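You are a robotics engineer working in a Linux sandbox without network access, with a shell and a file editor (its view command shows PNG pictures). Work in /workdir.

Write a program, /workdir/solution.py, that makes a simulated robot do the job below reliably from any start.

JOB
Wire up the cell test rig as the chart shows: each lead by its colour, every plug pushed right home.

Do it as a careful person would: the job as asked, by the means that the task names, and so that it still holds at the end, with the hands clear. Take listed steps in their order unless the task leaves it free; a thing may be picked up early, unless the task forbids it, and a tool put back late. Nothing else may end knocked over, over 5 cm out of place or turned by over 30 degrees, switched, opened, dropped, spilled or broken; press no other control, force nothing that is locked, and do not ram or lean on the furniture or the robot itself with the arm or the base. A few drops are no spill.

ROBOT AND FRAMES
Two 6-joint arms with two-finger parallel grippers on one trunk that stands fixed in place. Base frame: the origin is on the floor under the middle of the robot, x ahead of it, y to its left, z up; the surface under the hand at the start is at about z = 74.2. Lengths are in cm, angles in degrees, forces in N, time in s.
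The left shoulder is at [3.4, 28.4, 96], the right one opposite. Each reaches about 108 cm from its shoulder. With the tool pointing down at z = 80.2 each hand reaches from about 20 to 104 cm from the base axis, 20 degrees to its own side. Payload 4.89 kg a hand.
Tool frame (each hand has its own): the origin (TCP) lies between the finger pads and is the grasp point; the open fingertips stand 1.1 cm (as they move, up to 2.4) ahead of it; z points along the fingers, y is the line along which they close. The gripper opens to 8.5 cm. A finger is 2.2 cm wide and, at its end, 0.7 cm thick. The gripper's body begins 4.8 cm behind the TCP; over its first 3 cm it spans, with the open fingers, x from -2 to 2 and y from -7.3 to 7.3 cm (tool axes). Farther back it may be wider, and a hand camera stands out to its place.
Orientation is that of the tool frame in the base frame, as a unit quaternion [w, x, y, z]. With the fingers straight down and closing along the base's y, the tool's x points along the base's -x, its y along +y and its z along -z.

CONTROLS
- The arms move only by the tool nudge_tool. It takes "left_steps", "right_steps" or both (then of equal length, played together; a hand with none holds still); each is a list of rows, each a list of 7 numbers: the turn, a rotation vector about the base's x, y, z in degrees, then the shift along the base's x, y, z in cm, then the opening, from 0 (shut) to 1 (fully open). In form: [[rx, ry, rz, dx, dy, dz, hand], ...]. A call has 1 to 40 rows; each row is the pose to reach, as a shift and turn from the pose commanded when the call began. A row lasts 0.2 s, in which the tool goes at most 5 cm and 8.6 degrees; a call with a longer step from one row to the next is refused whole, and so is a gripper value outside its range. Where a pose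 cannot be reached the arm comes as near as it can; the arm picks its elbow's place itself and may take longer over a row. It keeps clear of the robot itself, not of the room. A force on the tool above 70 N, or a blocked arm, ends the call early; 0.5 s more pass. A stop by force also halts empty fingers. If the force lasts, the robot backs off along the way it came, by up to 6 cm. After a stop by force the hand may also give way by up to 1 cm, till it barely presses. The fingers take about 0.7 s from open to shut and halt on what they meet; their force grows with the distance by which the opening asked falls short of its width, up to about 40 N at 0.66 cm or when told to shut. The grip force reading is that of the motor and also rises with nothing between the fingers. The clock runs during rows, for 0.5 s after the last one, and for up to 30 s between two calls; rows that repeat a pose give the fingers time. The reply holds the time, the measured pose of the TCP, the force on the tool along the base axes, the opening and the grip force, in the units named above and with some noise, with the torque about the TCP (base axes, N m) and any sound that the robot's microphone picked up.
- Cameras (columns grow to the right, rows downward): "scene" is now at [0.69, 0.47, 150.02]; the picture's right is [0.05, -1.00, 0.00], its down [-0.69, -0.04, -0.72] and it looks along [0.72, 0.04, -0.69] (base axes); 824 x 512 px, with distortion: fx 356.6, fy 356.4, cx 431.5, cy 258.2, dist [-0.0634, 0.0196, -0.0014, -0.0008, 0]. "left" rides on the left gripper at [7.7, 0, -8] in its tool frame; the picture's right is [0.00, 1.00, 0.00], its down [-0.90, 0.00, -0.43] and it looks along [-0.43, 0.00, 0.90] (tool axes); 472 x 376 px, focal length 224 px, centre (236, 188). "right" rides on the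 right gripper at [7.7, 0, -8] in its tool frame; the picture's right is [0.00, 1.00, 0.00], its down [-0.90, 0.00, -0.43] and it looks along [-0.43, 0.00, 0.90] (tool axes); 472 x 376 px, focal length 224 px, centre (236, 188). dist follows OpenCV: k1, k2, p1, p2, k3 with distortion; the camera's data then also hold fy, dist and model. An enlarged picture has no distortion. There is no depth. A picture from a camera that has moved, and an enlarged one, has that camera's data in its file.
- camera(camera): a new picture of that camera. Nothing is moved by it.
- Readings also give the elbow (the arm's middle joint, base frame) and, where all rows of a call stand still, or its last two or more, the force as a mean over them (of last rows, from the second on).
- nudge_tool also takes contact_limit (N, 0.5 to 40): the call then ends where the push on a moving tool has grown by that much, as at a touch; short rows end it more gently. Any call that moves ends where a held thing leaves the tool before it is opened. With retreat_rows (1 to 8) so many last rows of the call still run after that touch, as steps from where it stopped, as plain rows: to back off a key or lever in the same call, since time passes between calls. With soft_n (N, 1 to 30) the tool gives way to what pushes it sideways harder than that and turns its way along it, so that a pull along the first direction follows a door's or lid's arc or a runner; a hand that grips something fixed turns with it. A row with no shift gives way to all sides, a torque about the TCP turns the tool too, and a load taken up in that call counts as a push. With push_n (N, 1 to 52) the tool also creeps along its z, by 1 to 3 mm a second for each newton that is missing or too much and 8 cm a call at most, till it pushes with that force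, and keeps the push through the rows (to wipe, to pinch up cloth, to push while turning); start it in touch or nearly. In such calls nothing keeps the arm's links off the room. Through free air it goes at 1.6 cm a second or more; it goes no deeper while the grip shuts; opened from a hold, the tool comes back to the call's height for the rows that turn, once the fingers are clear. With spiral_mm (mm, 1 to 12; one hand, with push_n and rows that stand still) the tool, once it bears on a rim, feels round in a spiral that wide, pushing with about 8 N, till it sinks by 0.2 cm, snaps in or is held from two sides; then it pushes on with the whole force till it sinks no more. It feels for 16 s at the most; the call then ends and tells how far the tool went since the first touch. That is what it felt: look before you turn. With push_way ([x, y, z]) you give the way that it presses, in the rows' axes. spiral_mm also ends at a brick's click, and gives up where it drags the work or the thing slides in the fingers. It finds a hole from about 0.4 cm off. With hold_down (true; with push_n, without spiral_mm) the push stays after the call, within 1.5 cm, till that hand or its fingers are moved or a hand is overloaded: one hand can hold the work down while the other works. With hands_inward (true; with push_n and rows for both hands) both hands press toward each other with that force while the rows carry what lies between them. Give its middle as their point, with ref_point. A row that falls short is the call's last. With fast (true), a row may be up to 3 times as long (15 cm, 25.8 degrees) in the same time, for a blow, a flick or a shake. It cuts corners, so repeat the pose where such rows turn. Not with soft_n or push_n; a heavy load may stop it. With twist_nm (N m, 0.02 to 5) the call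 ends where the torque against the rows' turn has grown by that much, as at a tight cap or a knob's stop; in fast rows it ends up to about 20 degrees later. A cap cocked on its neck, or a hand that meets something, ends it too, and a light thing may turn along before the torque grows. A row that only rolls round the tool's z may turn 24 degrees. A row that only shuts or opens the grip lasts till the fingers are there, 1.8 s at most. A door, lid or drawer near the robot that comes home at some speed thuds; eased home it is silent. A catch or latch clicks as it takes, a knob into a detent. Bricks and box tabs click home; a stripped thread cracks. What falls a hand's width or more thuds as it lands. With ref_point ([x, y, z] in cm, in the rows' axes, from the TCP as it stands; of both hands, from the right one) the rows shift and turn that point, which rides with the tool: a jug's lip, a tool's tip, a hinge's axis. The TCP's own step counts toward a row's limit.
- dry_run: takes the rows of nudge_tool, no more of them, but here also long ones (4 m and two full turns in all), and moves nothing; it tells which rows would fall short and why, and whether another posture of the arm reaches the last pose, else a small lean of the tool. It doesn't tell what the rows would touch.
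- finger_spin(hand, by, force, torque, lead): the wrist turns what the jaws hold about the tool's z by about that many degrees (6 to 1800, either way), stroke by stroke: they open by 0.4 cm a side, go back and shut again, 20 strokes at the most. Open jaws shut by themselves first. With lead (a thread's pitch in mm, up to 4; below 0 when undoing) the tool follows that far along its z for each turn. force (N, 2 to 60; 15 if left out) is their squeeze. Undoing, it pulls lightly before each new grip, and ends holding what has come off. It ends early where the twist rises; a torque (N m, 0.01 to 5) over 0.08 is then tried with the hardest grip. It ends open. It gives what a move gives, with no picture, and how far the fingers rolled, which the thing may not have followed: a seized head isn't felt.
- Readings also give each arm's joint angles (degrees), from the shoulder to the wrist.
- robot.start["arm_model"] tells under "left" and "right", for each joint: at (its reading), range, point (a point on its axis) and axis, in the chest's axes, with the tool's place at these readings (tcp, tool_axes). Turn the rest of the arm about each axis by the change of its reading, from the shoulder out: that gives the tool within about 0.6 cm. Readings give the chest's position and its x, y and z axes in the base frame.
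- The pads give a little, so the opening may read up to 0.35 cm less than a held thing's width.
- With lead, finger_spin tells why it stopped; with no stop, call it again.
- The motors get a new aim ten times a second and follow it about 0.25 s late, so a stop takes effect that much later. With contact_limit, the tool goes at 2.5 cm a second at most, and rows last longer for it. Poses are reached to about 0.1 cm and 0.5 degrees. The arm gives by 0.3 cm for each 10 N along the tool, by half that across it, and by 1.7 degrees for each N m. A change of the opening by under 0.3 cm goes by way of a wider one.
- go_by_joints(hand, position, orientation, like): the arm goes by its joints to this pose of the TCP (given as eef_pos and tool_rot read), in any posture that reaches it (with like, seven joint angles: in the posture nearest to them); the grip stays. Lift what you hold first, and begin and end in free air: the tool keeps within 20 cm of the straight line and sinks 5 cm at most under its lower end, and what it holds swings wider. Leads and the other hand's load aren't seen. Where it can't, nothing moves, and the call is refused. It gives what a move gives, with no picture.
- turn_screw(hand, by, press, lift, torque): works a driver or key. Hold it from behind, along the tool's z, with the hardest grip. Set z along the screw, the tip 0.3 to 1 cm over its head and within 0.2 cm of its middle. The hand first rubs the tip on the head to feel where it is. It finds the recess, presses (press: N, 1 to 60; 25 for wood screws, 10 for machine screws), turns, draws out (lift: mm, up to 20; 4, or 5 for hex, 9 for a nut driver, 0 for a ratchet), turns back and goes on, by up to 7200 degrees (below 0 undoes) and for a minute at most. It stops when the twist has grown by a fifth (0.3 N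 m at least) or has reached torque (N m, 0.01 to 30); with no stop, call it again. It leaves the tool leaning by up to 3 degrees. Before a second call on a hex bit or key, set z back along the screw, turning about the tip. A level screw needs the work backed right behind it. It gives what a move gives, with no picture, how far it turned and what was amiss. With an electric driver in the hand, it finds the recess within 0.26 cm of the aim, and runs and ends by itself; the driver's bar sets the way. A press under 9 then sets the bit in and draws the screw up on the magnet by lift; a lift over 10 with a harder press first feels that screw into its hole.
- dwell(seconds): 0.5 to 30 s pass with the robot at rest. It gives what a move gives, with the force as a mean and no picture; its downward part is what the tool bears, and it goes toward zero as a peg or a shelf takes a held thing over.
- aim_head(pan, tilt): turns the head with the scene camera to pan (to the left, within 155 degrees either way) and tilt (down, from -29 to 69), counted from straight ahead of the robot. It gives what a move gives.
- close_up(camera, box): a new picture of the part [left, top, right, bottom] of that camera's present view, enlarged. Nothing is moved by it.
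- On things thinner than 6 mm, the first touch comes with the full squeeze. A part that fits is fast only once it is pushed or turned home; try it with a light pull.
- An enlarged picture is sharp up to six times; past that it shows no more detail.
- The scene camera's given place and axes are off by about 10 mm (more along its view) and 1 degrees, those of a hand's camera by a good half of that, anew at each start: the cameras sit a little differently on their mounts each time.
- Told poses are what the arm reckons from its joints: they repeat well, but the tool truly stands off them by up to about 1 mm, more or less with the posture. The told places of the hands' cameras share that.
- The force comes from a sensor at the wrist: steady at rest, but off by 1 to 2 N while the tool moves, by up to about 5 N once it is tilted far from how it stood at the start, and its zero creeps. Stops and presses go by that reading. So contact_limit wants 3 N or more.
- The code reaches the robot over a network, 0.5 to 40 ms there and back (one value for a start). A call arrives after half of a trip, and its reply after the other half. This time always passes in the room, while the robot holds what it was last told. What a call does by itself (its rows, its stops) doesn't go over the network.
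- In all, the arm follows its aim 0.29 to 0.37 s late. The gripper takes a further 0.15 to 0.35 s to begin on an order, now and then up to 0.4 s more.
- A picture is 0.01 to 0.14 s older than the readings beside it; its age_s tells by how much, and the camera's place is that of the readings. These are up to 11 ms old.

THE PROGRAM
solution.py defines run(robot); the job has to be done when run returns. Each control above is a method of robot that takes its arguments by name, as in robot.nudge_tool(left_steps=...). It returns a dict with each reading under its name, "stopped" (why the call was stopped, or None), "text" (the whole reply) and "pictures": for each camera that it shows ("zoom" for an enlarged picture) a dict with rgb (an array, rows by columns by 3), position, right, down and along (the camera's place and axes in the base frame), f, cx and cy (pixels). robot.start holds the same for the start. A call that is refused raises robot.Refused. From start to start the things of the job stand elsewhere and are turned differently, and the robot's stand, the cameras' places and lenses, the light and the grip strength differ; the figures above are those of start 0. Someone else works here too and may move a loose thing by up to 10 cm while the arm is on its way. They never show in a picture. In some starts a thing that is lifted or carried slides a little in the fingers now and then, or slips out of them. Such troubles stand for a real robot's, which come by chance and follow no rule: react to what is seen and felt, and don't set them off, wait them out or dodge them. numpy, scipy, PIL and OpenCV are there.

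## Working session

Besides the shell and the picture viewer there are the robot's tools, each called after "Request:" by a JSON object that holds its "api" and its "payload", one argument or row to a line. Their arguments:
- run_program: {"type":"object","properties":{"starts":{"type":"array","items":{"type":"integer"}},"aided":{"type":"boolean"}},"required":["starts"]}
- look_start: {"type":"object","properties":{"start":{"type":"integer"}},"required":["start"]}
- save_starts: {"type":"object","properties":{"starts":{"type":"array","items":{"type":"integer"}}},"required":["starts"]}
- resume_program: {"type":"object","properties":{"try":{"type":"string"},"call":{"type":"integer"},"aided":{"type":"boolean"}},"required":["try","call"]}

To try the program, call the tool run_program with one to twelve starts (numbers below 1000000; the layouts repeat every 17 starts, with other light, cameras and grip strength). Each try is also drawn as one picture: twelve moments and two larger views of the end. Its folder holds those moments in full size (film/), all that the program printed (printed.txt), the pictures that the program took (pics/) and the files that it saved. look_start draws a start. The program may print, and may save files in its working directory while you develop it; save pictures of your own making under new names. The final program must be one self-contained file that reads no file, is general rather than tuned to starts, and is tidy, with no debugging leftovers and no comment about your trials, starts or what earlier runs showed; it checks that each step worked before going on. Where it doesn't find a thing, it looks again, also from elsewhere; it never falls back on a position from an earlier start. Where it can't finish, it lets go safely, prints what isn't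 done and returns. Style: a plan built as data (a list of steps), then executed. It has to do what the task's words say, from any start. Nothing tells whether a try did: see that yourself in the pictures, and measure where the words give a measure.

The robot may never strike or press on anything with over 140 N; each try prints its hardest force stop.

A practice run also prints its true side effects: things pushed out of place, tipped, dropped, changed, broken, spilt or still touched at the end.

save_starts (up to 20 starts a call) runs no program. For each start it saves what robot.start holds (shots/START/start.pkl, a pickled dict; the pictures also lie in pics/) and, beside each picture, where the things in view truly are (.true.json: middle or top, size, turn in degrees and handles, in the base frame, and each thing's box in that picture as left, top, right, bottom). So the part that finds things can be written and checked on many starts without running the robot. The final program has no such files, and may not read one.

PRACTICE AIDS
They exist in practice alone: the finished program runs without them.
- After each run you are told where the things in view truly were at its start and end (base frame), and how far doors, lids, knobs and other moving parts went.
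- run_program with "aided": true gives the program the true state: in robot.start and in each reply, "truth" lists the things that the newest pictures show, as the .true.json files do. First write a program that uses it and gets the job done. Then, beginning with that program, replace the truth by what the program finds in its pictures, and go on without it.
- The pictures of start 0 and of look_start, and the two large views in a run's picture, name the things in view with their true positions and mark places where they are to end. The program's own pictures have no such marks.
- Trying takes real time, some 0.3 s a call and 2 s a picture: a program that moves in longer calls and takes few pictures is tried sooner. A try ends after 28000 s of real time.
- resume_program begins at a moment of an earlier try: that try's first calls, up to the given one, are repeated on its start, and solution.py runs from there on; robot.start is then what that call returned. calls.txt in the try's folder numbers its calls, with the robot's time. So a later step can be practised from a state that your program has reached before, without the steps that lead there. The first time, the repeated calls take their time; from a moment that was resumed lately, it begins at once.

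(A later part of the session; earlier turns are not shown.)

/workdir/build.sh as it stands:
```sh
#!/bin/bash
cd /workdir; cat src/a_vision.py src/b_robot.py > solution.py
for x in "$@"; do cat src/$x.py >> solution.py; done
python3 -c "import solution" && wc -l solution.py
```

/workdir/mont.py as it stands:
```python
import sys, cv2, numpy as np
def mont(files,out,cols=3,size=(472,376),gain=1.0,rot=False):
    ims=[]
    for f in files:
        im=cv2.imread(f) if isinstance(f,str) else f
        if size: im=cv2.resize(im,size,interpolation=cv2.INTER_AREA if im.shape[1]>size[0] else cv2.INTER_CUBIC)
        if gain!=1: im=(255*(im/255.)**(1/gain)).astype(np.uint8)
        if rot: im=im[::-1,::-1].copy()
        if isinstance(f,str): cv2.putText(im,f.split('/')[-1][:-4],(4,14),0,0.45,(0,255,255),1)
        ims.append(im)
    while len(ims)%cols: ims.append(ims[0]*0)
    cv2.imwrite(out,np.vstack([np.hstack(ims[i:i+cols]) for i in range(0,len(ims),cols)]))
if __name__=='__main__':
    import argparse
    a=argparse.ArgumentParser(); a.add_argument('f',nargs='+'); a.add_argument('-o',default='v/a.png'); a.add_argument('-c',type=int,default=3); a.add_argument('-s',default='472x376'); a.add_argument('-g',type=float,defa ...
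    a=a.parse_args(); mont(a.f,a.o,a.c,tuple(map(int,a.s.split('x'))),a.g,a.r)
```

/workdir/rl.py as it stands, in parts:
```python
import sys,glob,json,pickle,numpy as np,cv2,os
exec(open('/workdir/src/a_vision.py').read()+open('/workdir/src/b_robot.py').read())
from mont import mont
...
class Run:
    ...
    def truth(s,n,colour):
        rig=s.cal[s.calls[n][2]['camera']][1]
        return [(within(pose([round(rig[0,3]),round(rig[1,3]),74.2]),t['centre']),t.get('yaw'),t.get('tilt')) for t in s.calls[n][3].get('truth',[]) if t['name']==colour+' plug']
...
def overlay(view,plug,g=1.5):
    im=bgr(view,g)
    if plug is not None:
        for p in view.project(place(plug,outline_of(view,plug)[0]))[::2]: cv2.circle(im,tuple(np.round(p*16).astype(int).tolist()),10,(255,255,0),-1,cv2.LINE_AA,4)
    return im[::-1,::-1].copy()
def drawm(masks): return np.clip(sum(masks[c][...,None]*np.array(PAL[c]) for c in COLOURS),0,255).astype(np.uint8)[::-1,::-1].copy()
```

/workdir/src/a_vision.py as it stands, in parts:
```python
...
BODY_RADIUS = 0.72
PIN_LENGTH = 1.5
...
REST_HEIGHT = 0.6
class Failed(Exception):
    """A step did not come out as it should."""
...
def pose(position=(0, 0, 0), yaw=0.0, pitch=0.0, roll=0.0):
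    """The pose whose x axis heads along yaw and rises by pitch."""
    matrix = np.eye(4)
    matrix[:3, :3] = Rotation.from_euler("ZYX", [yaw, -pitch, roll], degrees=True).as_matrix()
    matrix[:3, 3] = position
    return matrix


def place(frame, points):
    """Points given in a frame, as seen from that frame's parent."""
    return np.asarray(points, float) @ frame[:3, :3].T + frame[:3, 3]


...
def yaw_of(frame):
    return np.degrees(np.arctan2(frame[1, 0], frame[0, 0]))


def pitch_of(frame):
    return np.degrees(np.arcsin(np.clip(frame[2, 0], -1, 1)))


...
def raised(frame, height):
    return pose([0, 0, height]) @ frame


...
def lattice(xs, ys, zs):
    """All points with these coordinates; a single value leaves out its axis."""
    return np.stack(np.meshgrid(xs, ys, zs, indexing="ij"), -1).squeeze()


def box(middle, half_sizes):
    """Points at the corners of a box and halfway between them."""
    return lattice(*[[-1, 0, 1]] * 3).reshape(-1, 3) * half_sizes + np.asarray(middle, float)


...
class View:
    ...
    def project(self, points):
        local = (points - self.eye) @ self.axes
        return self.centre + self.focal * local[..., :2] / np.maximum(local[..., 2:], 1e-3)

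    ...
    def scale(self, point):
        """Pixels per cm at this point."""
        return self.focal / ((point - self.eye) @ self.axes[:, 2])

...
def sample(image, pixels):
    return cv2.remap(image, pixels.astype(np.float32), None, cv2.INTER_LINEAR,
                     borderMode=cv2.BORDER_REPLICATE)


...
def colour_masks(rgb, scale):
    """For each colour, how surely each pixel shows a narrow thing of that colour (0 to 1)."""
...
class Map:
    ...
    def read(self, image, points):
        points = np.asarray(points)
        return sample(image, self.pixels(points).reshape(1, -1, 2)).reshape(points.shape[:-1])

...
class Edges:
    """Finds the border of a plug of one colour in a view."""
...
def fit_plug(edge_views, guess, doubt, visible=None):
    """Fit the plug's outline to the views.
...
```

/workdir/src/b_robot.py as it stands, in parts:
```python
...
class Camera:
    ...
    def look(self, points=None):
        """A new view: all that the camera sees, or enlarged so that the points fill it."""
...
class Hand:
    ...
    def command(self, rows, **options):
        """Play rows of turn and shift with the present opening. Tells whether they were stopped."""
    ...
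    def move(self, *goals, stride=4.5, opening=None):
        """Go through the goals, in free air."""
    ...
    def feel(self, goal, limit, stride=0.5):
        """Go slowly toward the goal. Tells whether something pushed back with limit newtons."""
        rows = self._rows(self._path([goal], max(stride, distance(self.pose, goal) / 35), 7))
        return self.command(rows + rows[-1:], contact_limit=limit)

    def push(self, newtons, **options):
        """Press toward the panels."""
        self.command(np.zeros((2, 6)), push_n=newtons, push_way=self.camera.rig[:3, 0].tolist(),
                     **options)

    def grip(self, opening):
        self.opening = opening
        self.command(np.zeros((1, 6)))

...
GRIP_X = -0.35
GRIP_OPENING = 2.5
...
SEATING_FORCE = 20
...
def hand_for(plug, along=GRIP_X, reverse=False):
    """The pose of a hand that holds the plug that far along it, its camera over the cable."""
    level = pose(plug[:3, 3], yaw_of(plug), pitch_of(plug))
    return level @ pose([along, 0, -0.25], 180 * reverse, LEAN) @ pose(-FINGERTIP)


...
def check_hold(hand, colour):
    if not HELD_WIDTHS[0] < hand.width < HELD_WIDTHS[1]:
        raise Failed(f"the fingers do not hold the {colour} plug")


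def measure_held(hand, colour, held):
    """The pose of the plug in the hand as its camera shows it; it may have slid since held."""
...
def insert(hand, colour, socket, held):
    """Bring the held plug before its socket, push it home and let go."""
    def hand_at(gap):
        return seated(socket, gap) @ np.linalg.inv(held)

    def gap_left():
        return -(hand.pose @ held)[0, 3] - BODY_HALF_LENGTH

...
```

View /workdir/v/a.png

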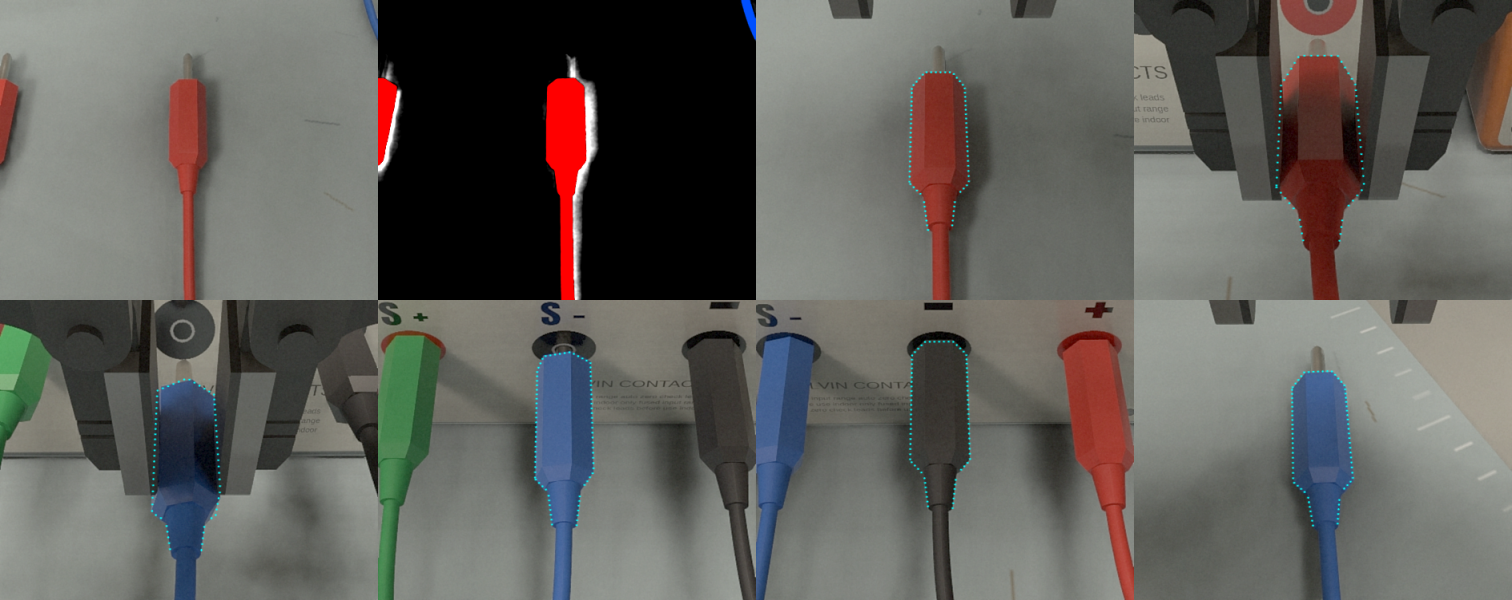

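```bash
cd /workdir && cat > ed.py <<'E'
class Ed:
    def __init__(s,f): s.f='/workdir/src/'+f+'.py'; s.s=open(s.f).read()
    def rep(s,a,b):
        assert s.s.count(a)==1,(s.s.count(a),a); s.s=s.s.replace(a,b); return s
    def between(s,a,z,b):
        assert s.s.count(a)==1,(s.s.count(a),a); i=s.s.index(a); j=s.s.index(z,i+len(a)) if z else len(s.s); s.s=s.s[:i]+b+s.s[j:]; return s
    def save(s): open(s.f,'w').write(s.s)
E
python3 - <<'E'
from ed import Ed
e=Ed('b_robot')
e.between('''    def push(self, newtons''','''    def grip(''','''    def bear(self, direction, newtons, unloaded):
        """Creep along a direction, or back, till the hand pushes that hard. Tells whether it does.

        unloaded is the force that the hand read in free air.
        """
        direction = self.camera.rig[:3, :3] @ direction
        for _ in range(6):
            missing = newtons + (self.force - unloaded) @ direction
            if abs(missing) < 1 + 0.1 * newtons:
                return True
            shift = np.r_[0, 0, 0, direction * np.clip(missing / STIFFNESS, -0.6, 0.5)]
            self.command([shift / 2, shift, shift])
        return False

    def seek_hole(self):
        """Press toward the panels and feel round for a hole."""
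        self.command(np.zeros((2, 6)), push_n=14, spiral_mm=5,
                     push_way=self.camera.rig[:3, 0].tolist())

''')
e.rep("FULL_OPENING = 8.5\n","FULL_OPENING = 8.5\nSTIFFNESS = 32.0\nAHEAD, DOWN = np.array([1.0, 0, 0]), np.array([0, 0, -1.0])\n")
e.rep("LEAN = 15.0","LEAN = 12.0").rep("GRIP_X = -0.35","GRIP_X = -0.45\nGRIP_Z = -0.35").rep("SEATING_FORCE = 20","SEATING_FORCE = 23").rep("HOME_GAP = 0.2","HOME_GAP = 0.14")
e.rep("pose([along, 0, -0.25]","pose([along, 0, GRIP_Z]")
e.between('''    plug = pose(plug[:3, 3], yaw_of(plug), np.clip''','''    hand.grip(0)
    held''','''    resting = pose([*plug[:2, 3], REST_HEIGHT], yaw_of(plug))
    if plug[2, 3] > REST_HEIGHT + 0.35:
        resting = raised(pose(plug[:3, 3], yaw_of(plug), np.clip(pitch_of(plug), -20, 10)), -0.2)
    landing = hand_for(resting, along, reverse)
    hand.move(raised(landing, 5), opening=opening)
    hand.move(raised(landing, 2), stride=1.5)
    unloaded = hand.force
    if hand.feel(raised(landing, -0.25), 6) and hand.pose[2, 3] > landing[2, 3] + 0.35:
        raise Failed(f"the fingers met something beside the {colour} plug")
    if (hand.force - unloaded)[2] > 1:
        hand.bear(DOWN, 0, unloaded)
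    if along != GRIP_X:
        grasp = raised(hand_for(resting, reverse=reverse), hand.pose[2, 3] - landing[2, 3])
        hand.move(raised(hand.pose, 0.1), opening=2.0)
        hand.feel(raised(grasp, 0.1), 15)
        hand.move(grasp)
''')
e.between('''def measure_held(''','''def insert(''','''def measure_held(hand, colour, held):
    """The pose of the plug in the hand as its camera shows it; it may have slid since held."""
    check_hold(hand, colour)
    expected = hand.pose @ pose(held[:3, 3] * [1, 0, 1], 0, pitch_of(held))
    view = hand.camera.look(place(expected, box([0, 0, 0], [3.2, 1.5, 0.8])))
    edges = [Edges(view, colour, expected[:3, 3])]
    roll = np.degrees(np.arccos(np.clip(hand.width / 2 / BODY_RADIUS, 0.9, 1)))
    fits = []
    for slide in (0, 0.5, -0.5, 1, -1):
        for turn in map(lambda angle: pose(roll=angle), {roll, -roll}):
            fits.append(fit_plug(edges, expected @ pose([slide, 0, 0]) @ turn,
                                 np.array([0.4, 0.05, 0.2, 1.5, 6, 8]), lambda points:
                                 np.abs(place(turn, points)[:, 1]) < hand.width / 2 - 0.1))
        plug, share = max(fits, key=lambda fit: fit[1])
        if share > 0.85:
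            break
    if share < 0.5:
        raise Failed(f"the {colour} plug is not seen clearly in the fingers")
    held = np.linalg.inv(hand.pose) @ plug
    return pose(held[:3, 3], yaw_of(held), pitch_of(held))


''')
e.between('''        hand.move(hand_at(PIN_LENGTH + 0.5), stride=1)''','''def measure_gap''','''        hand.move(hand_at(PIN_LENGTH + 0.5), stride=1)
        unloaded = hand.force
        hand.feel(hand_at(0.4), 7, stride=0.25)
        if gap_left() > PIN_LENGTH - 0.45:
            hand.seek_hole()
        if gap_left() < PIN_LENGTH - 0.45:
            break
        hand.move(hand_at(PIN_LENGTH + 1.5), stride=1)
    else:
        raise Failed(f"the {colour} plug does not go into its socket")
    press_home(hand, unloaded)


def press_home(hand, unloaded):
    """Push the plug that the hand holds in a socket, ease off, let go and rise."""
    hand.bear(AHEAD, SEATING_FORCE, unloaded)
    hand.bear(AHEAD, 7, unloaded)
    hand.grip(GRIP_OPENING)
    hand.move(pose([-0.8, 0, 0]) @ raised(hand.pose, 3), stride=1)


''')
e.rep('''            hand.feel(grasp, 5)
            hand.grip(0)
            press_home(hand)''','''            unloaded = hand.force
            hand.feel(grasp, 5)
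            hand.grip(0)
            press_home(hand, unloaded)''')
e.save()
e=Ed('a_vision')
e.rep('''    def moved(values):
        return guess @ pose(values[:3], *values[3:])
''','''    upright = pose(guess[:3, 3], yaw_of(guess), pitch_of(guess))
    rolled = np.linalg.inv(upright) @ guess

    def moved(values):
        return upright @ pose(values[:3], *values[3:]) @ rolled
''').rep("doubt tells how far the guess may be off: x, y, z, yaw, pitch and roll in its own frame.","doubt tells how far the guess may be off: along, across, up, and in yaw, pitch and roll.").save()
e=Ed('dev')
e.rep("str(r['stopped'])[:60], [e[:110] for e in extra])","[e[:24] + e[24:].replace('the force on the tool changed by as much as was asked; the commanded pose now lies on the row', 'touch')[:5 if 'as was asked' in e else 130] for e in extra] or '')")
e.rep("    say('cpu', round(time.process_time() - t))\n","    say('cpu', round(time.process_time() - t))\n    open('trace.txt', 'w').write('\\n'.join(TRACE) + '\\n')\n")
e.rep("def say(*a): print('#%d t%.0f' % (STATE['n'], STATE['t']), *a)","""TRACE = []
def say(*a): TRACE.append(' '.join(map(str, ('#%d t%.0f' % (STATE['n'], STATE['t']), *a))))
import builtins
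def print(*a): say('!!', *a); builtins.print('#%d' % STATE['n'], *a)""")
e.save()
E
./build.sh dev
```

```text
1212 solution.py
```

Request:
{"api": "run_program", "payload": {
  "starts": [3,4,7,8,10,12],
  "aided": true
}}

```text
start 3: the program ran to its end; ended at 641 s after 441 calls; force stops 0; side effects: none; picture: runs/009_start3/film.png
truly, at the start (base frame, cm): yellow lead middle [61.3, 20.1, 74.4]; yellow plug middle [72.6, 22.0, 74.8], turned -100.0 degrees; yellow plug middle [71.3, 14.5, 74.8], turned -100.0 degrees; green lead middle [61.8, 7.6, 74.5]; green plug middle [73.4, 10.2, 74.8], turned -96.0 degrees; green plug middle [71.7, 2.4, 74.9], turned -96.0 degrees; black lead middle [69.7, -2.6, 74.4]; black plug middle [82.0, 7.2, 74.8], turned -89.0 degrees; black plug middle [82.5, -11.6, 74.8], turned -88.0 degrees; red lead middle [59.9, -13.6, 74.4]; red plug middle [70.5, -9.4, 74.9], turned -88.0 degrees; red plug middle [70.8, -17.0, 74.8], turned -88.0 degrees; blue lead middle [64.3, -26.0, 74.5]; blue plug middle [75.4, -23.4, 74.8], turned -96.0 degrees; blue plug middle [74.6, -31.0, 74.8], turned -96.0 degrees
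truly, at the end (base frame, cm): yellow lead middle [77.1, -17.4, 76.5]; yellow plug middle [87.6, -14.0, 78.7], turned -90.0 degrees; yellow plug middle [87.6, -21.0, 78.7], turned -90.0 degrees; green lead middle [77.8, 9.9, 76.4]; green plug middle [87.6, 16.0, 78.7], turned -90.0 degrees; green plug middle [87.6, 9.0, 78.7], turned -90.0 degrees; black lead middle [76.3, -11.7, 75.9]; black plug middle [87.6, 1.0, 78.7], turned -90.0 degrees; black plug middle [87.6, -25.0, 78.7], turned -90.0 degrees; red lead middle [79.7, -1.3, 77.9]; red plug middle [87.6, -3.0, 78.7], turned -90.0 degrees; red plug middle [87.6, -10.0, 78.7], turned -90.0 degrees; blue lead middle [79.7, 10.2, 77.8]; blue plug middle [87.6, 5.0, 78.7], turned -91.0 degrees; blue plug middle [87.7, 20.0, 78.7], turned -90.0 degrees
#265 plug yellow: the yellow plug has slid too far in the fingers
#441 All ten plugs are home.

start 4: the program ran to its end; ended at 548 s after 395 calls; force stops 0; side effects: none; picture: runs/009_start4/film.png
truly, at the start (base frame, cm): yellow lead middle [82.4, 35.3, 74.5]; yellow plug middle [92.4, 40.9, 74.8], turned -80.0 degrees; yellow plug middle [93.7, 33.4, 74.8], turned -80.0 degrees; green lead middle [73.1, 15.6, 74.5]; green plug middle [82.3, 22.2, 74.8], turned -72.0 degrees; green plug middle [84.6, 15.0, 74.8], turned -72.0 degrees; black lead middle [66.8, -2.0, 74.5]; black plug middle [74.9, 11.4, 74.8], turned -68.0 degrees; black plug middle [81.9, -6.1, 74.8], turned -68.0 degrees; red lead middle [71.7, -15.0, 74.6]; red plug middle [82.6, -11.9, 74.8], turned -92.0 degrees; red plug middle [82.3, -19.4, 74.8], turned -93.0 degrees; blue lead middle [68.6, -33.4, 74.5]; blue plug middle [78.5, -27.7, 74.8],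 turned -80.0 degrees; blue plug middle [79.9, -35.2, 74.8], turned -80.0 degrees
truly, at the end (base frame, cm): yellow lead middle [77.3, -11.1, 77.0]; yellow plug middle [87.6, -16.0, 78.7], turned 90.0 degrees; yellow plug middle [87.6, -9.0, 78.7], turned 90.0 degrees; green lead middle [77.1, 17.9, 76.6]; green plug middle [87.7, 21.0, 78.7], turned -90.0 degrees; green plug middle [87.7, 14.0, 78.7], turned -90.0 degrees; black lead middle [76.3, -6.8, 76.0]; black plug middle [87.6, 6.0, 78.7], turned -90.0 degrees; black plug middle [87.6, -20.0, 78.7], turned -90.0 degrees; red lead middle [77.4, -1.4, 77.6]; red plug middle [87.6, -5.0, 78.7], turned 89.0 degrees; red plug middle [87.7, 2.0, 78.7], turned -90.0 degrees; blue lead middle [77.4, 17.5, 76.9]; blue plug middle [87.7, 25.0, 78.7], turned -90.0 degrees; blue plug middle [87.7, 10.0, 78.7], turned -90.0 degrees
#395 All ten plugs are home.

start 7: the program ran to its end; ended at 539 s after 403 calls; force stops 0; side effects: none; picture: runs/009_start7/film.png
truly, at the start (base frame, cm): yellow lead middle [53.4, 22.1, 74.5]; yellow plug middle [63.7, 27.0, 74.8], turned -84.0 degrees; yellow plug middle [64.5, 19.5, 74.8], turned -84.0 degrees; green lead middle [51.7, 1.9, 74.5]; green plug middle [62.8, 5.0, 74.8], turned -94.0 degrees; green plug middle [62.3, -2.6, 74.8], turned -94.0 degrees; black lead middle [56.3, -9.2, 74.5]; black plug middle [68.2, 1.0, 74.8], turned -86.0 degrees; black plug middle [69.5, -17.7, 74.8], turned -86.0 degrees; red lead middle [48.1, -23.7, 74.4]; red plug middle [56.2, -15.6, 74.8], turned -64.0 degrees; red plug middle [59.5, -22.5, 74.8], turned -65.0 degrees; blue lead middle [58.5, -33.8, 74.5]; blue plug middle [69.9, -35.2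, 74.8], turned -116.0 degrees; blue plug middle [66.5, -42.0, 74.8], turned -116.0 degrees
truly, at the end (base frame, cm): yellow lead middle [62.1, -22.5, 76.6]; yellow plug middle [72.6, -19.0, 78.7], turned -90.0 degrees; yellow plug middle [72.6, -26.0, 78.7], turned -90.0 degrees; green lead middle [62.1, 7.5, 76.6]; green plug middle [72.7, 11.0, 78.7], turned -90.0 degrees; green plug middle [72.6, 4.0, 78.7], turned -90.0 degrees; black lead middle [61.2, -17.3, 76.1]; black plug middle [72.6, -4.0, 78.7], turned -90.0 degrees; black plug middle [72.6, -30.0, 78.7], turned -90.0 degrees; red lead middle [62.1, -10.9, 76.6]; red plug middle [72.6, -8.0, 78.7], turned -90.0 degrees; red plug middle [72.6, -15.0, 78.7], turned -90.0 degrees; blue lead middle [62.5, 6.8, 77.3]; blue plug middle [72.7, 0.0, 78.7], turned 90.0 degrees; blue plug middle [72.7, 15.0, 78.7], turned 90.0 degrees
#403 All ten plugs are home.

start 8: the program ran to its end; ended at 604 s after 444 calls; force stops 0; side effects: none; picture: runs/009_start8/film.png
truly, at the start (base frame, cm): yellow lead middle [58.3, 40.2, 74.4]; yellow plug middle [69.6, 38.6, 74.8], turned -117.0 degrees; yellow plug middle [66.1, 31.8, 74.8], turned -117.0 degrees; green lead middle [57.1, 14.8, 74.5]; green plug middle [64.7, 23.4, 74.8], turned -61.0 degrees; green plug middle [68.4, 16.7, 74.8], turned -61.0 degrees; black lead middle [58.9, -7.1, 74.4]; black plug middle [71.0, 2.9, 74.8], turned -87.0 degrees; black plug middle [71.9, -15.8, 74.8], turned -87.0 degrees; red lead middle [51.3, -7.9, 74.6]; red plug middle [62.4, -4.9, 74.8], turned -95.0 degrees; red plug middle [61.8, -12.7, 74.8], turned -94.0 degrees; blue lead middle [69.9, -35.9, 74.4]; blue plug middle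 [80.7, -31.9, 74.8], turned -89.0 degrees; blue plug middle [80.8, -39.5, 74.6], turned -89.0 degrees
truly, at the end (base frame, cm): yellow lead middle [67.1, -12.6, 76.5]; yellow plug middle [77.6, -9.0, 78.7], turned -90.0 degrees; yellow plug middle [77.6, -16.0, 78.7], turned -90.0 degrees; green lead middle [67.1, 17.3, 76.5]; green plug middle [77.7, 21.0, 78.7], turned -90.0 degrees; green plug middle [77.7, 14.0, 78.7], turned -90.0 degrees; black lead middle [66.2, -6.6, 76.0]; black plug middle [77.7, 6.0, 78.7], turned -90.0 degrees; black plug middle [77.6, -20.0, 78.7], turned -90.0 degrees; red lead middle [68.0, -1.1, 76.7]; red plug middle [77.6, -5.0, 78.7], turned -90.0 degrees; red plug middle [77.6, 2.0, 78.7], turned -90.0 degrees; blue lead middle [67.4, 17.3, 76.8]; blue plug middle [77.7, 25.0, 78.7], turned -90.0 degrees; blue plug middle [77.6, 10.0, 78.7], turned -90.0 degrees
#95 plug black: the left hand was stopped: stopped in row 6 (left hand): the held thing left the tool; the commanded pose is now the measured one
#281 plug yellow: the right hand was stopped: stopped in row 6 (right hand): the held thing left the tool; the commanded pose is now the measured one
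#444 All ten plugs are home.

start 10: the program ran to its end; ended at 348 s after 261 calls; force stops 0; side effects: none; picture: runs/009_start10/film.png
truly, at the start (base frame, cm): yellow lead middle [75.7, 33.5, 74.5]; yellow plug middle [85.6, 39.3, 74.8], turned -79.0 degrees; yellow plug middle [87.1, 31.9, 74.8], turned -79.0 degrees; green lead middle [67.5, 12.0, 74.6]; green plug middle [78.5, 15.0, 74.8], turned -94.0 degrees; green plug middle [78.0, 7.5, 74.8], turned -94.0 degrees; black lead middle [64.3, 1.6, 74.4]; black plug middle [76.3, 11.5, 74.8], turned -87.0 degrees; black plug middle [77.4, -7.3, 74.8], turned -87.0 degrees; red lead middle [56.6, -17.7, 74.5]; red plug middle [65.8, -10.8, 74.8], turned -73.0 degrees; red plug middle [68.1, -18.2, 74.9], turned -71.0 degrees; blue lead middle [67.4, -19.0, 74.5]; blue plug middle [78.8, -17.7, 74.8], turned -103.0 degrees; blue plug middle [77.1, -25.1, 74.8], turned -103.0 degrees
truly, at the end (base frame, cm): yellow lead middle [75.7, 33.5, 74.5]; yellow plug middle [85.6, 39.3, 74.8], turned -79.0 degrees; yellow plug middle [87.1, 31.9, 74.8], turned -79.0 degrees; green lead middle [71.9, 22.4, 75.6]; green plug middle [78.5, 15.8, 74.8], turned -148.0 degrees; green plug middle [82.7, 21.0, 78.7], turned -90.0 degrees; black lead middle [71.1, -7.1, 76.3]; black plug middle [82.7, 6.0, 78.7], turned -90.0 degrees; black plug middle [82.6, -20.0, 78.7], turned -90.0 degrees; red lead middle [72.2, -1.3, 76.3]; red plug middle [82.6, 2.0, 78.7], turned -90.0 degrees; red plug middle [82.6, -5.0, 78.7], turned -90.0 degrees; blue lead middle [67.4, -18.9, 74.5]; blue plug middle [78.8, -17.7, 74.8], turned -104.0 degrees; blue plug middle [77.1, -25.1, 74.8], turned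 -103.0 degrees
#178 plug black: the black plug is not where it was seen
#187 plug black: the black plug is not where it was seen
#196 plug black: the black plug is not where it was seen
#205 plug black: the black plug is not where it was seen
#214 plug black: the black plug is not where it was seen
#223 plug black: the black plug is not where it was seen
#255 plug green: no hand can get at the green plug
#257 plug green: no hand can get at the green plug
#259 plug green: no hand can get at the green plug
#261 Not done: sockets [1, 2, 3, 4, 5, 6, 7, 8, 9, 10], from the left.

start 12: the program ran to its end; ended at 566 s after 402 calls; force stops 0; side effects: none; picture: runs/009_start12/film.png
truly, at the start (base frame, cm): yellow lead middle [83.4, 36.2, 74.5]; yellow plug middle [94.2, 40.1, 74.8], turned -90.0 degrees; yellow plug middle [94.3, 32.5, 74.8], turned -90.0 degrees; green lead middle [64.2, 11.2, 74.4]; green plug middle [75.1, 14.9, 74.8], turned -91.0 degrees; green plug middle [75.0, 7.2, 74.8], turned -91.0 degrees; black lead middle [66.1, 7.6, 74.5]; black plug middle [82.8, 11.0, 74.8], turned -120.0 degrees; black plug middle [73.4, -5.3, 74.8], turned -120.0 degrees; red lead middle [68.5, -12.3, 74.5]; red plug middle [79.9, -11.4, 74.8], turned -105.0 degrees; red plug middle [78.0, -18.7, 74.8], turned -105.0 degrees; blue lead middle [70.5, -34.9, 74.5]; blue plug middle [79.7, -28.0, 74.8], turned -72.0 degrees; blue plug middle [82.0, -35.2, 74.8], turned -72.0 degrees
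truly, at the end (base frame, cm): yellow lead middle [77.2, -11.6, 77.0]; yellow plug middle [87.6, -16.0, 78.7], turned 90.0 degrees; yellow plug middle [87.6, -9.0, 78.7], turned 90.0 degrees; green lead middle [77.1, 17.6, 76.5]; green plug middle [87.7, 21.0, 78.7], turned -90.0 degrees; green plug middle [87.6, 14.0, 78.7], turned -90.0 degrees; black lead middle [75.9, -8.1, 76.1]; black plug middle [87.6, 6.0, 78.7], turned -90.0 degrees; black plug middle [87.6, -20.0, 78.7], turned -90.0 degrees; red lead middle [77.3, -1.3, 77.6]; red plug middle [87.6, -5.0, 78.7], turned 90.0 degrees; red plug middle [87.6, 2.0, 78.7], turned -90.0 degrees; blue lead middle [77.4, 17.5, 76.9]; blue plug middle [87.7, 25.0, 78.7], turned -90.0 degrees; blue plug middle [87.6, 10.0, 78.7], turned -90.0 degrees
#402 All ten plugs are home.
```

```bash
cd /workdir && cp solution.py src/keep_009.py; grep -E "survey|PLAN|STEP|!!" runs/009_start10/trace.txt | cut -c1-200 | awk 'NR<24 || NR>40'; ls runs/009_start10; python3 - <<'E'
import cv2,glob
from mont import mont
fs=sorted(glob.glob('runs/009_start10/map*.jpg'))
ims=[cv2.imread(fs[i])[60:460,160:900] for i in (0,3,4,9,10,11)]
mont(ims,'v/a.png',2,(740,400)); print('ok')
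E
```

```text
#50 t48 survey red[-18,-13,18, -16,-20,21] gre[-6,6,-3, -6,13,-3] blu[-7,-27,-12, -5,-20,-12] yel[1,37,12, 3,30,12] bla[-7,-9,3, -8,10,3]
#50 t48 PLAN p:gre1 p:red5 p:red6 p:bla9 p:bla4 p:gre2 b:blu p:blu0 p:blu3 b:yel p:yel7 p:yel8
#50 t48 STEP plug green 1 [-6.20 5.50 0.60 y-3.0 p-0.0]
#79 t88 survey red[-18,-13,18, -16,-20,21] gre[-6,14,-57] blu[-7,-27,-12, -5,-20,-12] yel[1,37,12, 3,30,12] bla[-7,-9,3, -8,9,3]
#79 t88 PLAN p:red5 p:bla9 p:bla4 p:red6 p:gre2 b:blu p:blu0 p:blu3 b:yel p:yel7 p:yel8
#79 t88 STEP plug red 5 [-18.30 -12.80 0.60 y18.0 p0.0]
#110 t134 survey red[-15,-20,-60] gre[-6,14,-57] blu[-5,-20,-12, -7,-27,-12] yel[1,37,12, 3,30,12] bla[-7,-9,3, -8,10,3]
#110 t134 PLAN p:red6 p:bla9 p:bla4 p:gre2 b:blu p:blu0 p:blu3 b:yel p:yel7 p:yel8
#110 t134 STEP plug red 6 [-15.50 -19.60 0.60 y-60.0 p-0.0]
#143 t181 survey gre[-6,14,-57] blu[-7,-27,-12, -5,-20,-15] yel[3,30,12, 1,37,12] bla[-7,-9,3, -8,10,3]
#143 t181 STEP plug black 9 [-6.90 -9.30 0.60 y3.0 p0.0]
#172 t221 survey gre[-6,14,-57] blu[-7,-27,-12, -5,-20,-15] yel[1,37,12, 3,30,12] bla[-8,10,33]
#172 t221 PLAN p:bla4 p:gre2 b:blu p:blu0 p:blu3 b:yel p:yel7 p:yel8
#172 t221 STEP plug black 4 [-7.90 9.50 0.60 y33.0 p0.0]
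#178 t230 !! plug black: the black plug is not where it was seen
#181 t234 survey gre[-6,14,-57] blu[-7,-27,-12, -5,-20,-15] yel[1,37,12, 3,30,12] bla[-8,10,33]
#181 t234 PLAN p:bla4 p:gre2 b:blu p:blu0 p:blu3 b:yel p:yel7 p:yel8
#181 t234 STEP plug black 4 [-7.90 9.50 0.60 y33.0 p0.0]
#187 t243 !! plug black: the black plug is not where it was seen
#190 t248 survey gre[-6,14,-57] blu[-7,-27,-12, -5,-20,-15] yel[1,37,12, 3,30,12] bla[-8,10,33]
#190 t248 PLAN p:bla4 p:gre2 b:blu p:blu0 p:blu3 b:yel p:yel7 p:yel8
#190 t248 STEP plug black 4 [-7.90 9.50 0.60 y33.0 p0.0]
#196 t256 !! plug black: the black plug is not where it was seen
#255 t340 !! plug green: no hand can get at the green plug
#257 t340 survey gre[-6,14,-57] blu[-7,-27,-12, -5,-20,-15] yel[1,37,12, 3,30,12]
#257 t340 PLAN p:gre2 b:blu p:blu0 p:blu3 b:yel p:yel7 p:yel8
#257 t340 STEP plug green 2 [-5.60 13.90 0.60 y-57.0 p-0.0]
#257 t340 !! plug green: no hand can get at the green plug
#259 t340 survey gre[-6,14,-57] blu[-7,-27,-12, -5,-20,-15] yel[1,37,12, 3,30,12]
#259 t340 PLAN p:gre2 b:blu p:blu0 p:blu3 b:yel p:yel7 p:yel8
#259 t340 STEP plug green 2 [-5.60 13.90 0.60 y-57.0 p-0.0]
#259 t340 !! plug green: no hand can get at the green plug
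#261 t340 survey gre[-6,14,-57] blu[-7,-27,-12, -5,-20,-15] yel[1,37,12, 3,30,12]
#261 t340 !! Not done: sockets [1, 2, 3, 4, 5, 6, 7, 8, 9, 10], from the left.
calls.txt
film
film.png
log.pkl
map00_50.jpg
map01_79.jpg
map02_110.jpg
map03_143.jpg
map04_172.jpg
map05_181.jpg
map06_190.jpg
map07_199.jpg
map08_208.jpg
map09_217.jpg
map10_226.jpg
map11_255.jpg
map12_257.jpg
map13_259.jpg
map14_261.jpg
pics
printed.txt
solution.py
trace.txt
ok
```

View /workdir/v/a.png

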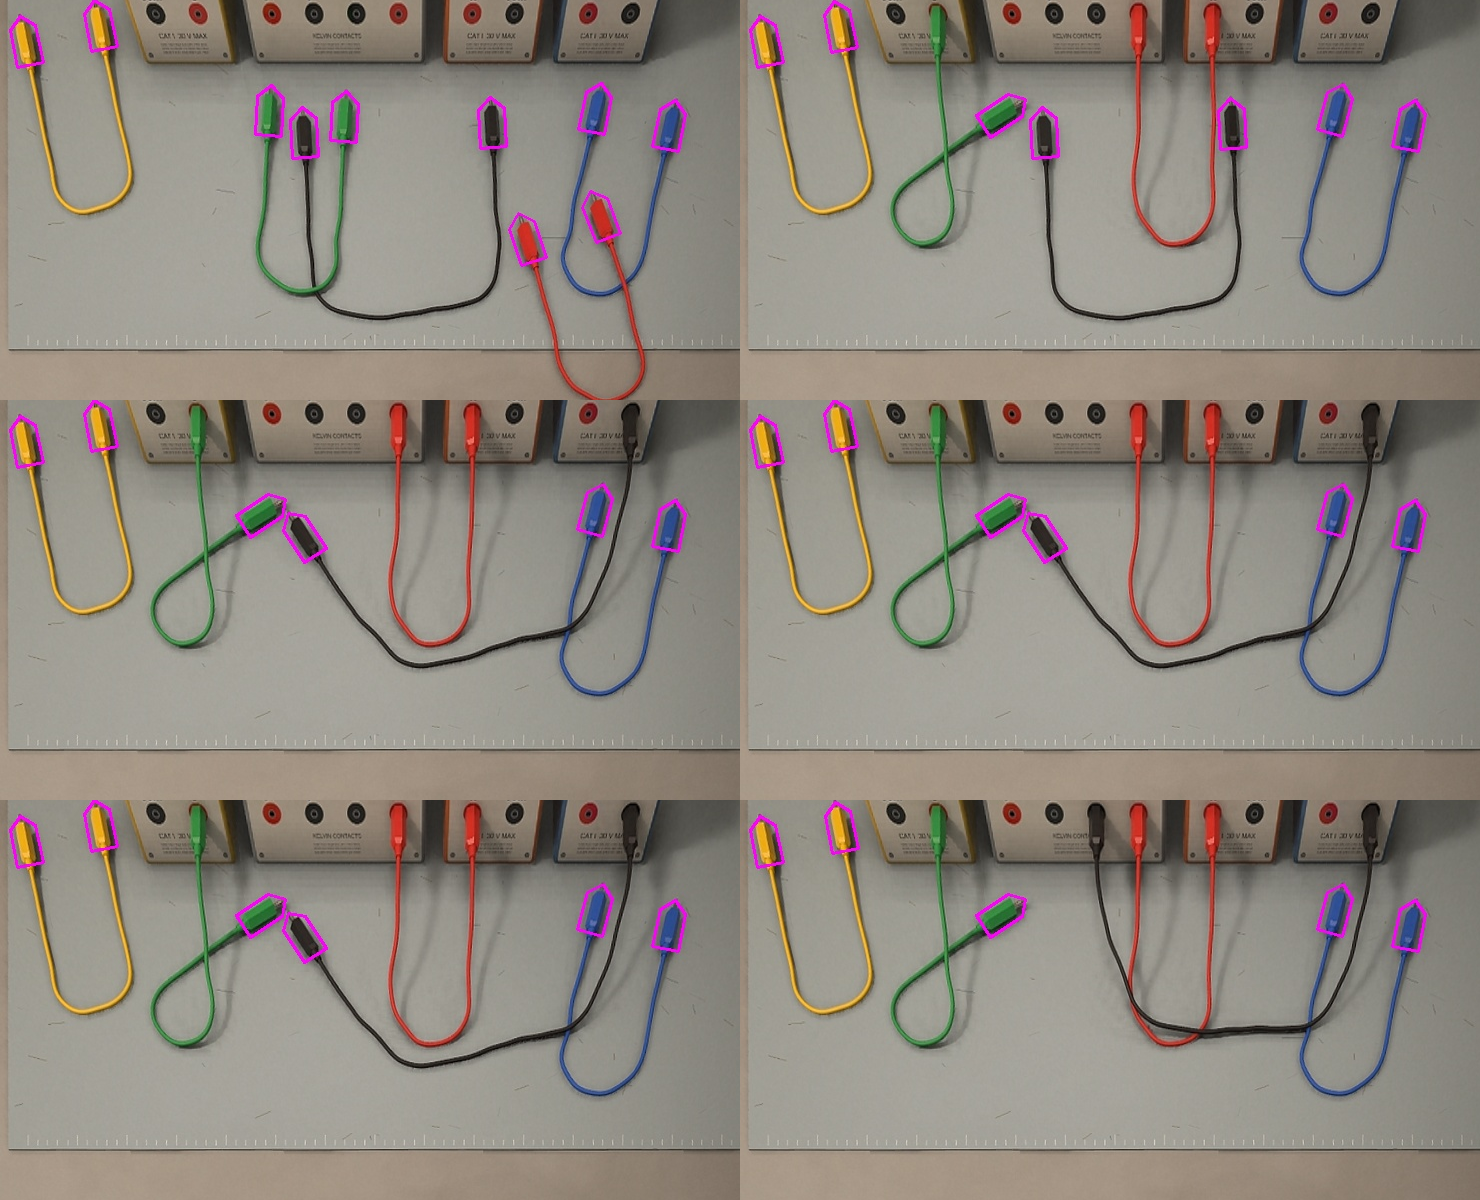

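```bash
cd /workdir && grep -h "table fit" runs/009_start10/trace.txt | cut -c1-130; echo; for d in runs/009_*; do grep -h " held " $d/trace.txt | grep -v stopped | awk '{print}' | cut -c1-170 | python3 -c "
import sys,re
for l in sys.stdin:
    m=re.search(r'\] (\[[0-9., ]+\]) err \[(.*)\]',l); e=list(map(float,m[2].split())); s=eval(m[1])
    if max(s)<0.9 or max(map(abs,e))>0.22 or len(s)>1: print('$d'[-7:],l.strip())
"; done;  python3 - <<'E'
from rl import *
r=Run('009_start10'); ims=[]
f=[l for l in r.log if l[1]=='fit' and l[0]==178][0]
for n in f[2][0]:
    v=r.view(n); ims+=[overlay(v,f[3][0]),drawm(colour_masks(v.rgb,v.scale(f[3][0][:3,3])))]
mont(ims,'v/b.png',4,(378,300)); print('ok')
E
```

```text
#56 t57   table fit [-6.08 5.49 0.53 y-3.8 p1.4] 0.96 err [ 0.05 -0.06 -0.03] yaw 0 tilt 90
#85 t97   table fit [-18.32 -12.83 0.54 y16.7 p2.0] 0.93 err [ 0.03 -0.04 -0.02] yaw -0 tilt 90
#116 t143   table fit [-15.46 -19.57 0.59 y-58.5 p1.0] 0.95 err [-0.02  0.02  0.13] yaw 0 tilt 90
#149 t189   table fit [-6.75 -9.30 0.52 y3.1 p1.8] 0.88 err [-0.03  0.02  0.06] yaw 0 tilt 90
#178 t230   table fit [-8.41 8.75 1.54 y27.2 p-1.4] 0.21 err [-0.6  -0.83  0.97] yaw -6 tilt 90
#187 t243   table fit [-8.04 8.99 1.04 y24.9 p-4.9] 0.2 err [-0.23 -0.59  0.47] yaw -8 tilt 90
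#196 t256   table fit [-8.40 8.74 1.46 y27.0 p-1.5] 0.25 err [-0.59 -0.84  0.9 ] yaw -6 tilt 90
#205 t269   table fit [-8.05 9.07 1.15 y26.2 p-6.7] 0.21 err [-0.24 -0.51  0.57] yaw -7 tilt 90
#214 t282   table fit [-8.34 8.78 1.29 y26.5 p-2.7] 0.22 err [-0.53 -0.79  0.72] yaw -6 tilt 90
#223 t295   table fit [-8.27 8.82 1.16 y25.0 p-4.9] 0.2 err [-0.45 -0.76  0.58] yaw -8 tilt 90
#232 t308   table fit [-7.83 9.49 0.61 y32.9 p1.0] 0.79 err [-0.03 -0.08  0.05] yaw -0 tilt 90

start10 #129 t162   held [0.53 -0.07 -2.27 y0.3 p-11.0] -> [0.51 0.06 -2.27 y1.6 p-11.0] [0.89, 1.0] err [-0.02  0.04  0.14] yaw -1 tilt 89
start12 #69 t77   held [0.47 0.04 -2.15 y-0.1 p-10.4] -> [0.35 0.02 -2.23 y-0.0 p-11.7] [1.0, 1.0] err [-0.1  -0.04  0.04] yaw -1 tilt 89
start12 #100 t122   held [0.35 -0.02 -2.41 y-0.3 p-11.5] -> [0.46 -0.04 -2.37 y-1.7 p-10.6] [1.0, 1.0] err [-0.05  0.01  0.08] yaw -0 tilt 90
start12 #259 t353   held [0.55 -0.06 -2.12 y-0.1 p-14.2] -> [0.57 -0.02 -2.03 y-0.3 p-10.0] [1.0, 1.0] err [-0.04  0.01 -0.03] yaw -176 tilt 93
_start3 #265 t368   held [0.60 -0.04 -1.71 y0.0 p-11.4] -> [-0.38 -0.03 -1.64 y0.1 p-18.6] [0.56, 0.61, 0.31, 0.33, 0.5, 0.51, 0.31, 0.1, 1.0, 1.0] err [0.04 0.03 0.02] yaw -3 ti
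_start3 #405 t580   held [0.59 -0.01 -2.09 y-0.2 p-10.8] -> [0.33 0.01 -2.26 y0.6 p-13.8] [1.0, 1.0] err [-0.24 -0.04  0.27] yaw 1 tilt 89
_start4 #67 t72   held [0.42 0.04 -2.42 y0.2 p-10.3] -> [0.40 0.00 -2.37 y-1.3 p-11.3] [0.93, 0.98] err [-0.06 -0.08 -0.02] yaw 0 tilt 88
_start8 #234 t299   held [0.55 -0.02 -2.06 y-0.3 p-12.3] -> [0.42 0.06 -2.02 y0.8 p-12.3] [0.98, 0.95] err [-0.16  0.04  0.09] yaw -0 tilt 90
_start8 #380 t511   held [0.52 0.03 -2.20 y0.0 p-9.2] -> [0.37 0.08 -2.19 y0.9 p-12.2] [0.96, 0.93] err [-0.09  0.09 -0.05] yaw -1 tilt 87
_start8 #409 t552   held [0.60 0.01 -1.93 y-0.0 p-12.6] -> [0.52 0.06 -1.86 y-0.0 p-14.0] [0.93] err [-0.26  0.03  0.15] yaw 1 tilt 91
ok
```

View /workdir/v/b.png

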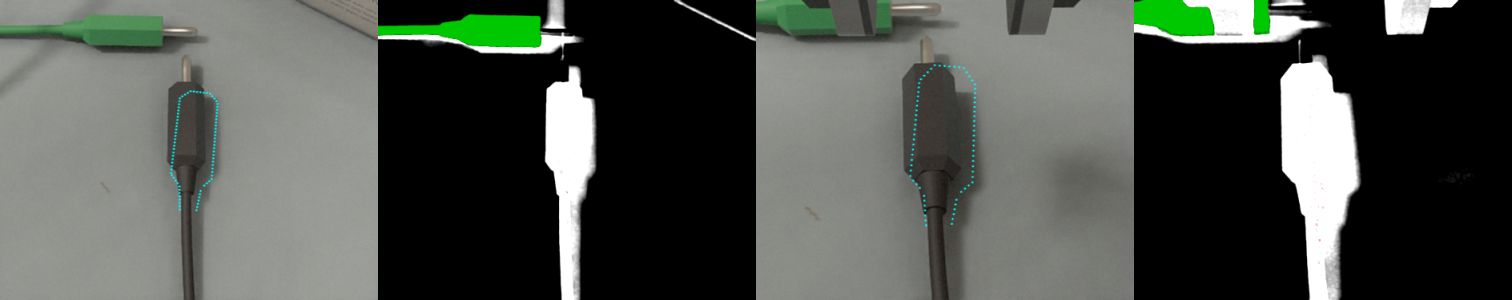

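```bash
cd /workdir && python3 - <<'E'
from rl import *
def darkness(rgb,scale):
    logs=np.log(cv2.GaussianBlur(rgb.astype(np.float32),(0,0),0.8)+6)
    tint=np.median((logs-logs.mean(2,keepdims=True))[::4,::4],axis=(0,1)); L=logs-tint
    return cv2.morphologyEx(-L.max(2),cv2.MORPH_TOPHAT,np.ones((2*int(1.5*scale)+1,)*2,np.uint8)),L.max(2)-L.min(2)
for d in sorted(glob.glob('/workdir/runs/00[89]_*')):
    r=Run(d); B=[];S=[];C=[]
    for l in r.log:
        if l[1]=='fit' and len(l[2][0])==2 and l[3][1]>.6:
            p=l[3][0]; n=l[2][0][0]; v=r.view(n)
            isb=any(np.linalg.norm(t[0]-p[:3,3])<1 for t in r.truth(n,'black'))
            D,sat=darkness(v.rgb,v.scale(p[:3,3]))
            if isb:
                x=sample(D,v.project(place(p,lattice(np.linspace(-1.2,1.2,20),np.linspace(-.55,.55,20),0.3)))); B.append(np.percentile(x,[10,50]).round(2).tolist())
                C.append(round(float(np.median(sample(D,v.project(place(p,lattice(np.linspace(-4.2,-3,20),np.linspace(-.55,.55,20),0)))).max(1))),2))
            else:
                px=v.project(place(p,lattice(np.linspace(-1.5,1.5,20),np.linspace(-1.5,1.5,60),0))); x=sample(D,px); s=sample(sat,px)
                S.append(round(float(np.percentile(x[s<0.2],95)),2))
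    print(d[-7:],'black',np.round(B,2).tolist(),'cable',C,'shadow',S)
    l=[l for l in r.log if l[1]=='survey'][0]; out=[]
    for c,ps in l[3]['loose'].items():
        for p in ps:
            v=r.view(l[2][0 if p[1,3]>0 else 1]); D,sat=darkness(v.rgb,v.scale(p[:3,3]))
            if c=='black':
                x=sample(D,v.project(place(p,lattice(np.linspace(-1.2,1.2,20),np.linspace(-.5,.5,20),0.3))))
                out.append(('B',*np.percentile(x,[10,50]).round(2).astype(float).round(2).tolist(),round(float(np.median(sample(D,v.project(place(p,lattice(np.linspace(-6,-3,20),np.linspace(-.8,.8,20),0)))).max(1))),2)))
            else:
                px=v.project(place(p,lattice(np.linspace(-1.5,1.5,20),np.linspace(-1.5,1.5,60),0))); x=sample(D,px); s=sample(sat,px); out.append(round(float(np.percentile(x[s<0.2],95)),2))
    print('     scene',out)
E
```

```text
start11 black [[0.94, 1.01], [0.9, 0.96]] cable [1.5, 1.41] shadow [0.81, 0.82, 0.77, 0.38, 0.53, 0.58, 0.7, 0.31, 0.78, 0.79, 0.53, 0.57]
     scene [0.45, 0.41, 0.95, 0.9, 0.31, 0.29, 1.09, 1.05, ('B', 1.05, 1.23, 1.36), ('B', 1.2, 1.25, 1.44)]
start10 black [[0.9, 1.05], [0.87, 0.93]] cable [1.53, 1.52] shadow [0.74, 1.0, 0.49]
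     scene [0.4, 0.54, 0.49, 0.65, 0.41, 0.41, 0.91, 0.81, ('B', 0.97, 1.2, 1.29), ('B', 1.04, 1.18, 1.4)]
start12 black [[1.11, 1.2], [0.91, 0.96]] cable [1.77, 1.46] shadow [0.8, 0.61, 0.39, 0.69, 0.68, 0.78, 0.34, 0.72, 0.77, 0.51]
     scene [0.5, 0.51, 0.44, 1.09, 0.42, 0.44, 0.8, 1.07, ('B', 1.2, 1.33, 1.39), ('B', 1.2, 1.39, 1.39)]
_start3 black [[0.83, 0.94], [0.9, 0.97]] cable [1.69, 1.56] shadow [0.86, 0.39, 0.6, 0.68, 0.8, 0.89, 0.6, 0.78, 0.82, 0.43, 0.61]
     scene [0.35, 0.33, 0.47, 0.56, 0.3, 0.3, 0.71, 0.85, ('B', 0.92, 1.19, 1.28), ('B', 0.96, 1.19, 1.34)]
_start4 black [[0.89, 0.98], [0.82, 0.9]] cable [1.53, 1.56] shadow [0.66, 0.62, 0.54, 0.52, 0.76, 0.8, 0.3, 0.64, 0.84, 0.48]
     scene [0.3, 0.32, 0.27, 0.36, 0.39, 0.36, 0.8, 0.59, ('B', 1.09, 1.25, 1.14), ('B', 1.01, 1.21, 1.11)]
_start7 black [[0.85, 0.9], [0.91, 0.97]] cable [1.59, 1.64] shadow [0.79, 0.58, 0.41, 0.35, 0.61, 0.68, 0.32, 0.63, 0.77, 0.85]
     scene [0.48, 0.53, 0.34, 0.44, 0.33, 0.33, 0.7, 0.58, ('B', 1.03, 1.18, 1.12), ('B', 1.04, 1.15, 1.15)]
_start8 black [[0.91, 0.99], [0.92, 0.98], [0.86, 0.94]] cable [1.44, 1.4, 1.39] shadow [0.81, 1.04, 0.73, 0.64, 0.5, 0.6, 0.58, 0.3, 0.8, 0.8, 0.49]
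     scene [0.38, 0.4, 0.32, 0.34, 0.28, 0.62, 1.03, 1.0, ('B', 1.08, 1.21, 1.13), ('B', 1.02, 1.16, 1.22)]
```

```bash
cd /workdir && python3 - <<'E'
from rl import *
ims=[];hs=[]
for d in sorted(glob.glob('/workdir/runs/00[89]_*')):
    r=Run(d); k=0
    for l in r.log:
        if l[1]=='fit' and len(l[2][0])==2 and l[3][1]>.6:
            p=l[3][0]; n=l[2][0][1]
            if any(np.linalg.norm(t[0]-p[:3,3])<1 for t in r.truth(n,'black')):
                v=r.view(n); im=overlay(v,None,1.0)[30:350,150:330].astype(np.float32)
                last=np.clip(255*(im/np.median(im))**.7*.8,0,255).astype(np.uint8)
                L=np.log(cv2.GaussianBlur(im,(0,0),2)+3); h=L[...,2]-(L[...,1]+L[...,0])/2; h-=np.median(h)
                lh=cv2.cvtColor(np.clip(128+h*600,0,255).astype(np.uint8),cv2.COLOR_GRAY2BGR)
    ims.append(last); hs.append(lh)
mont(ims+hs,'v/a.png',7,(216,384)); print('ok')
E
```

```text
ok
```

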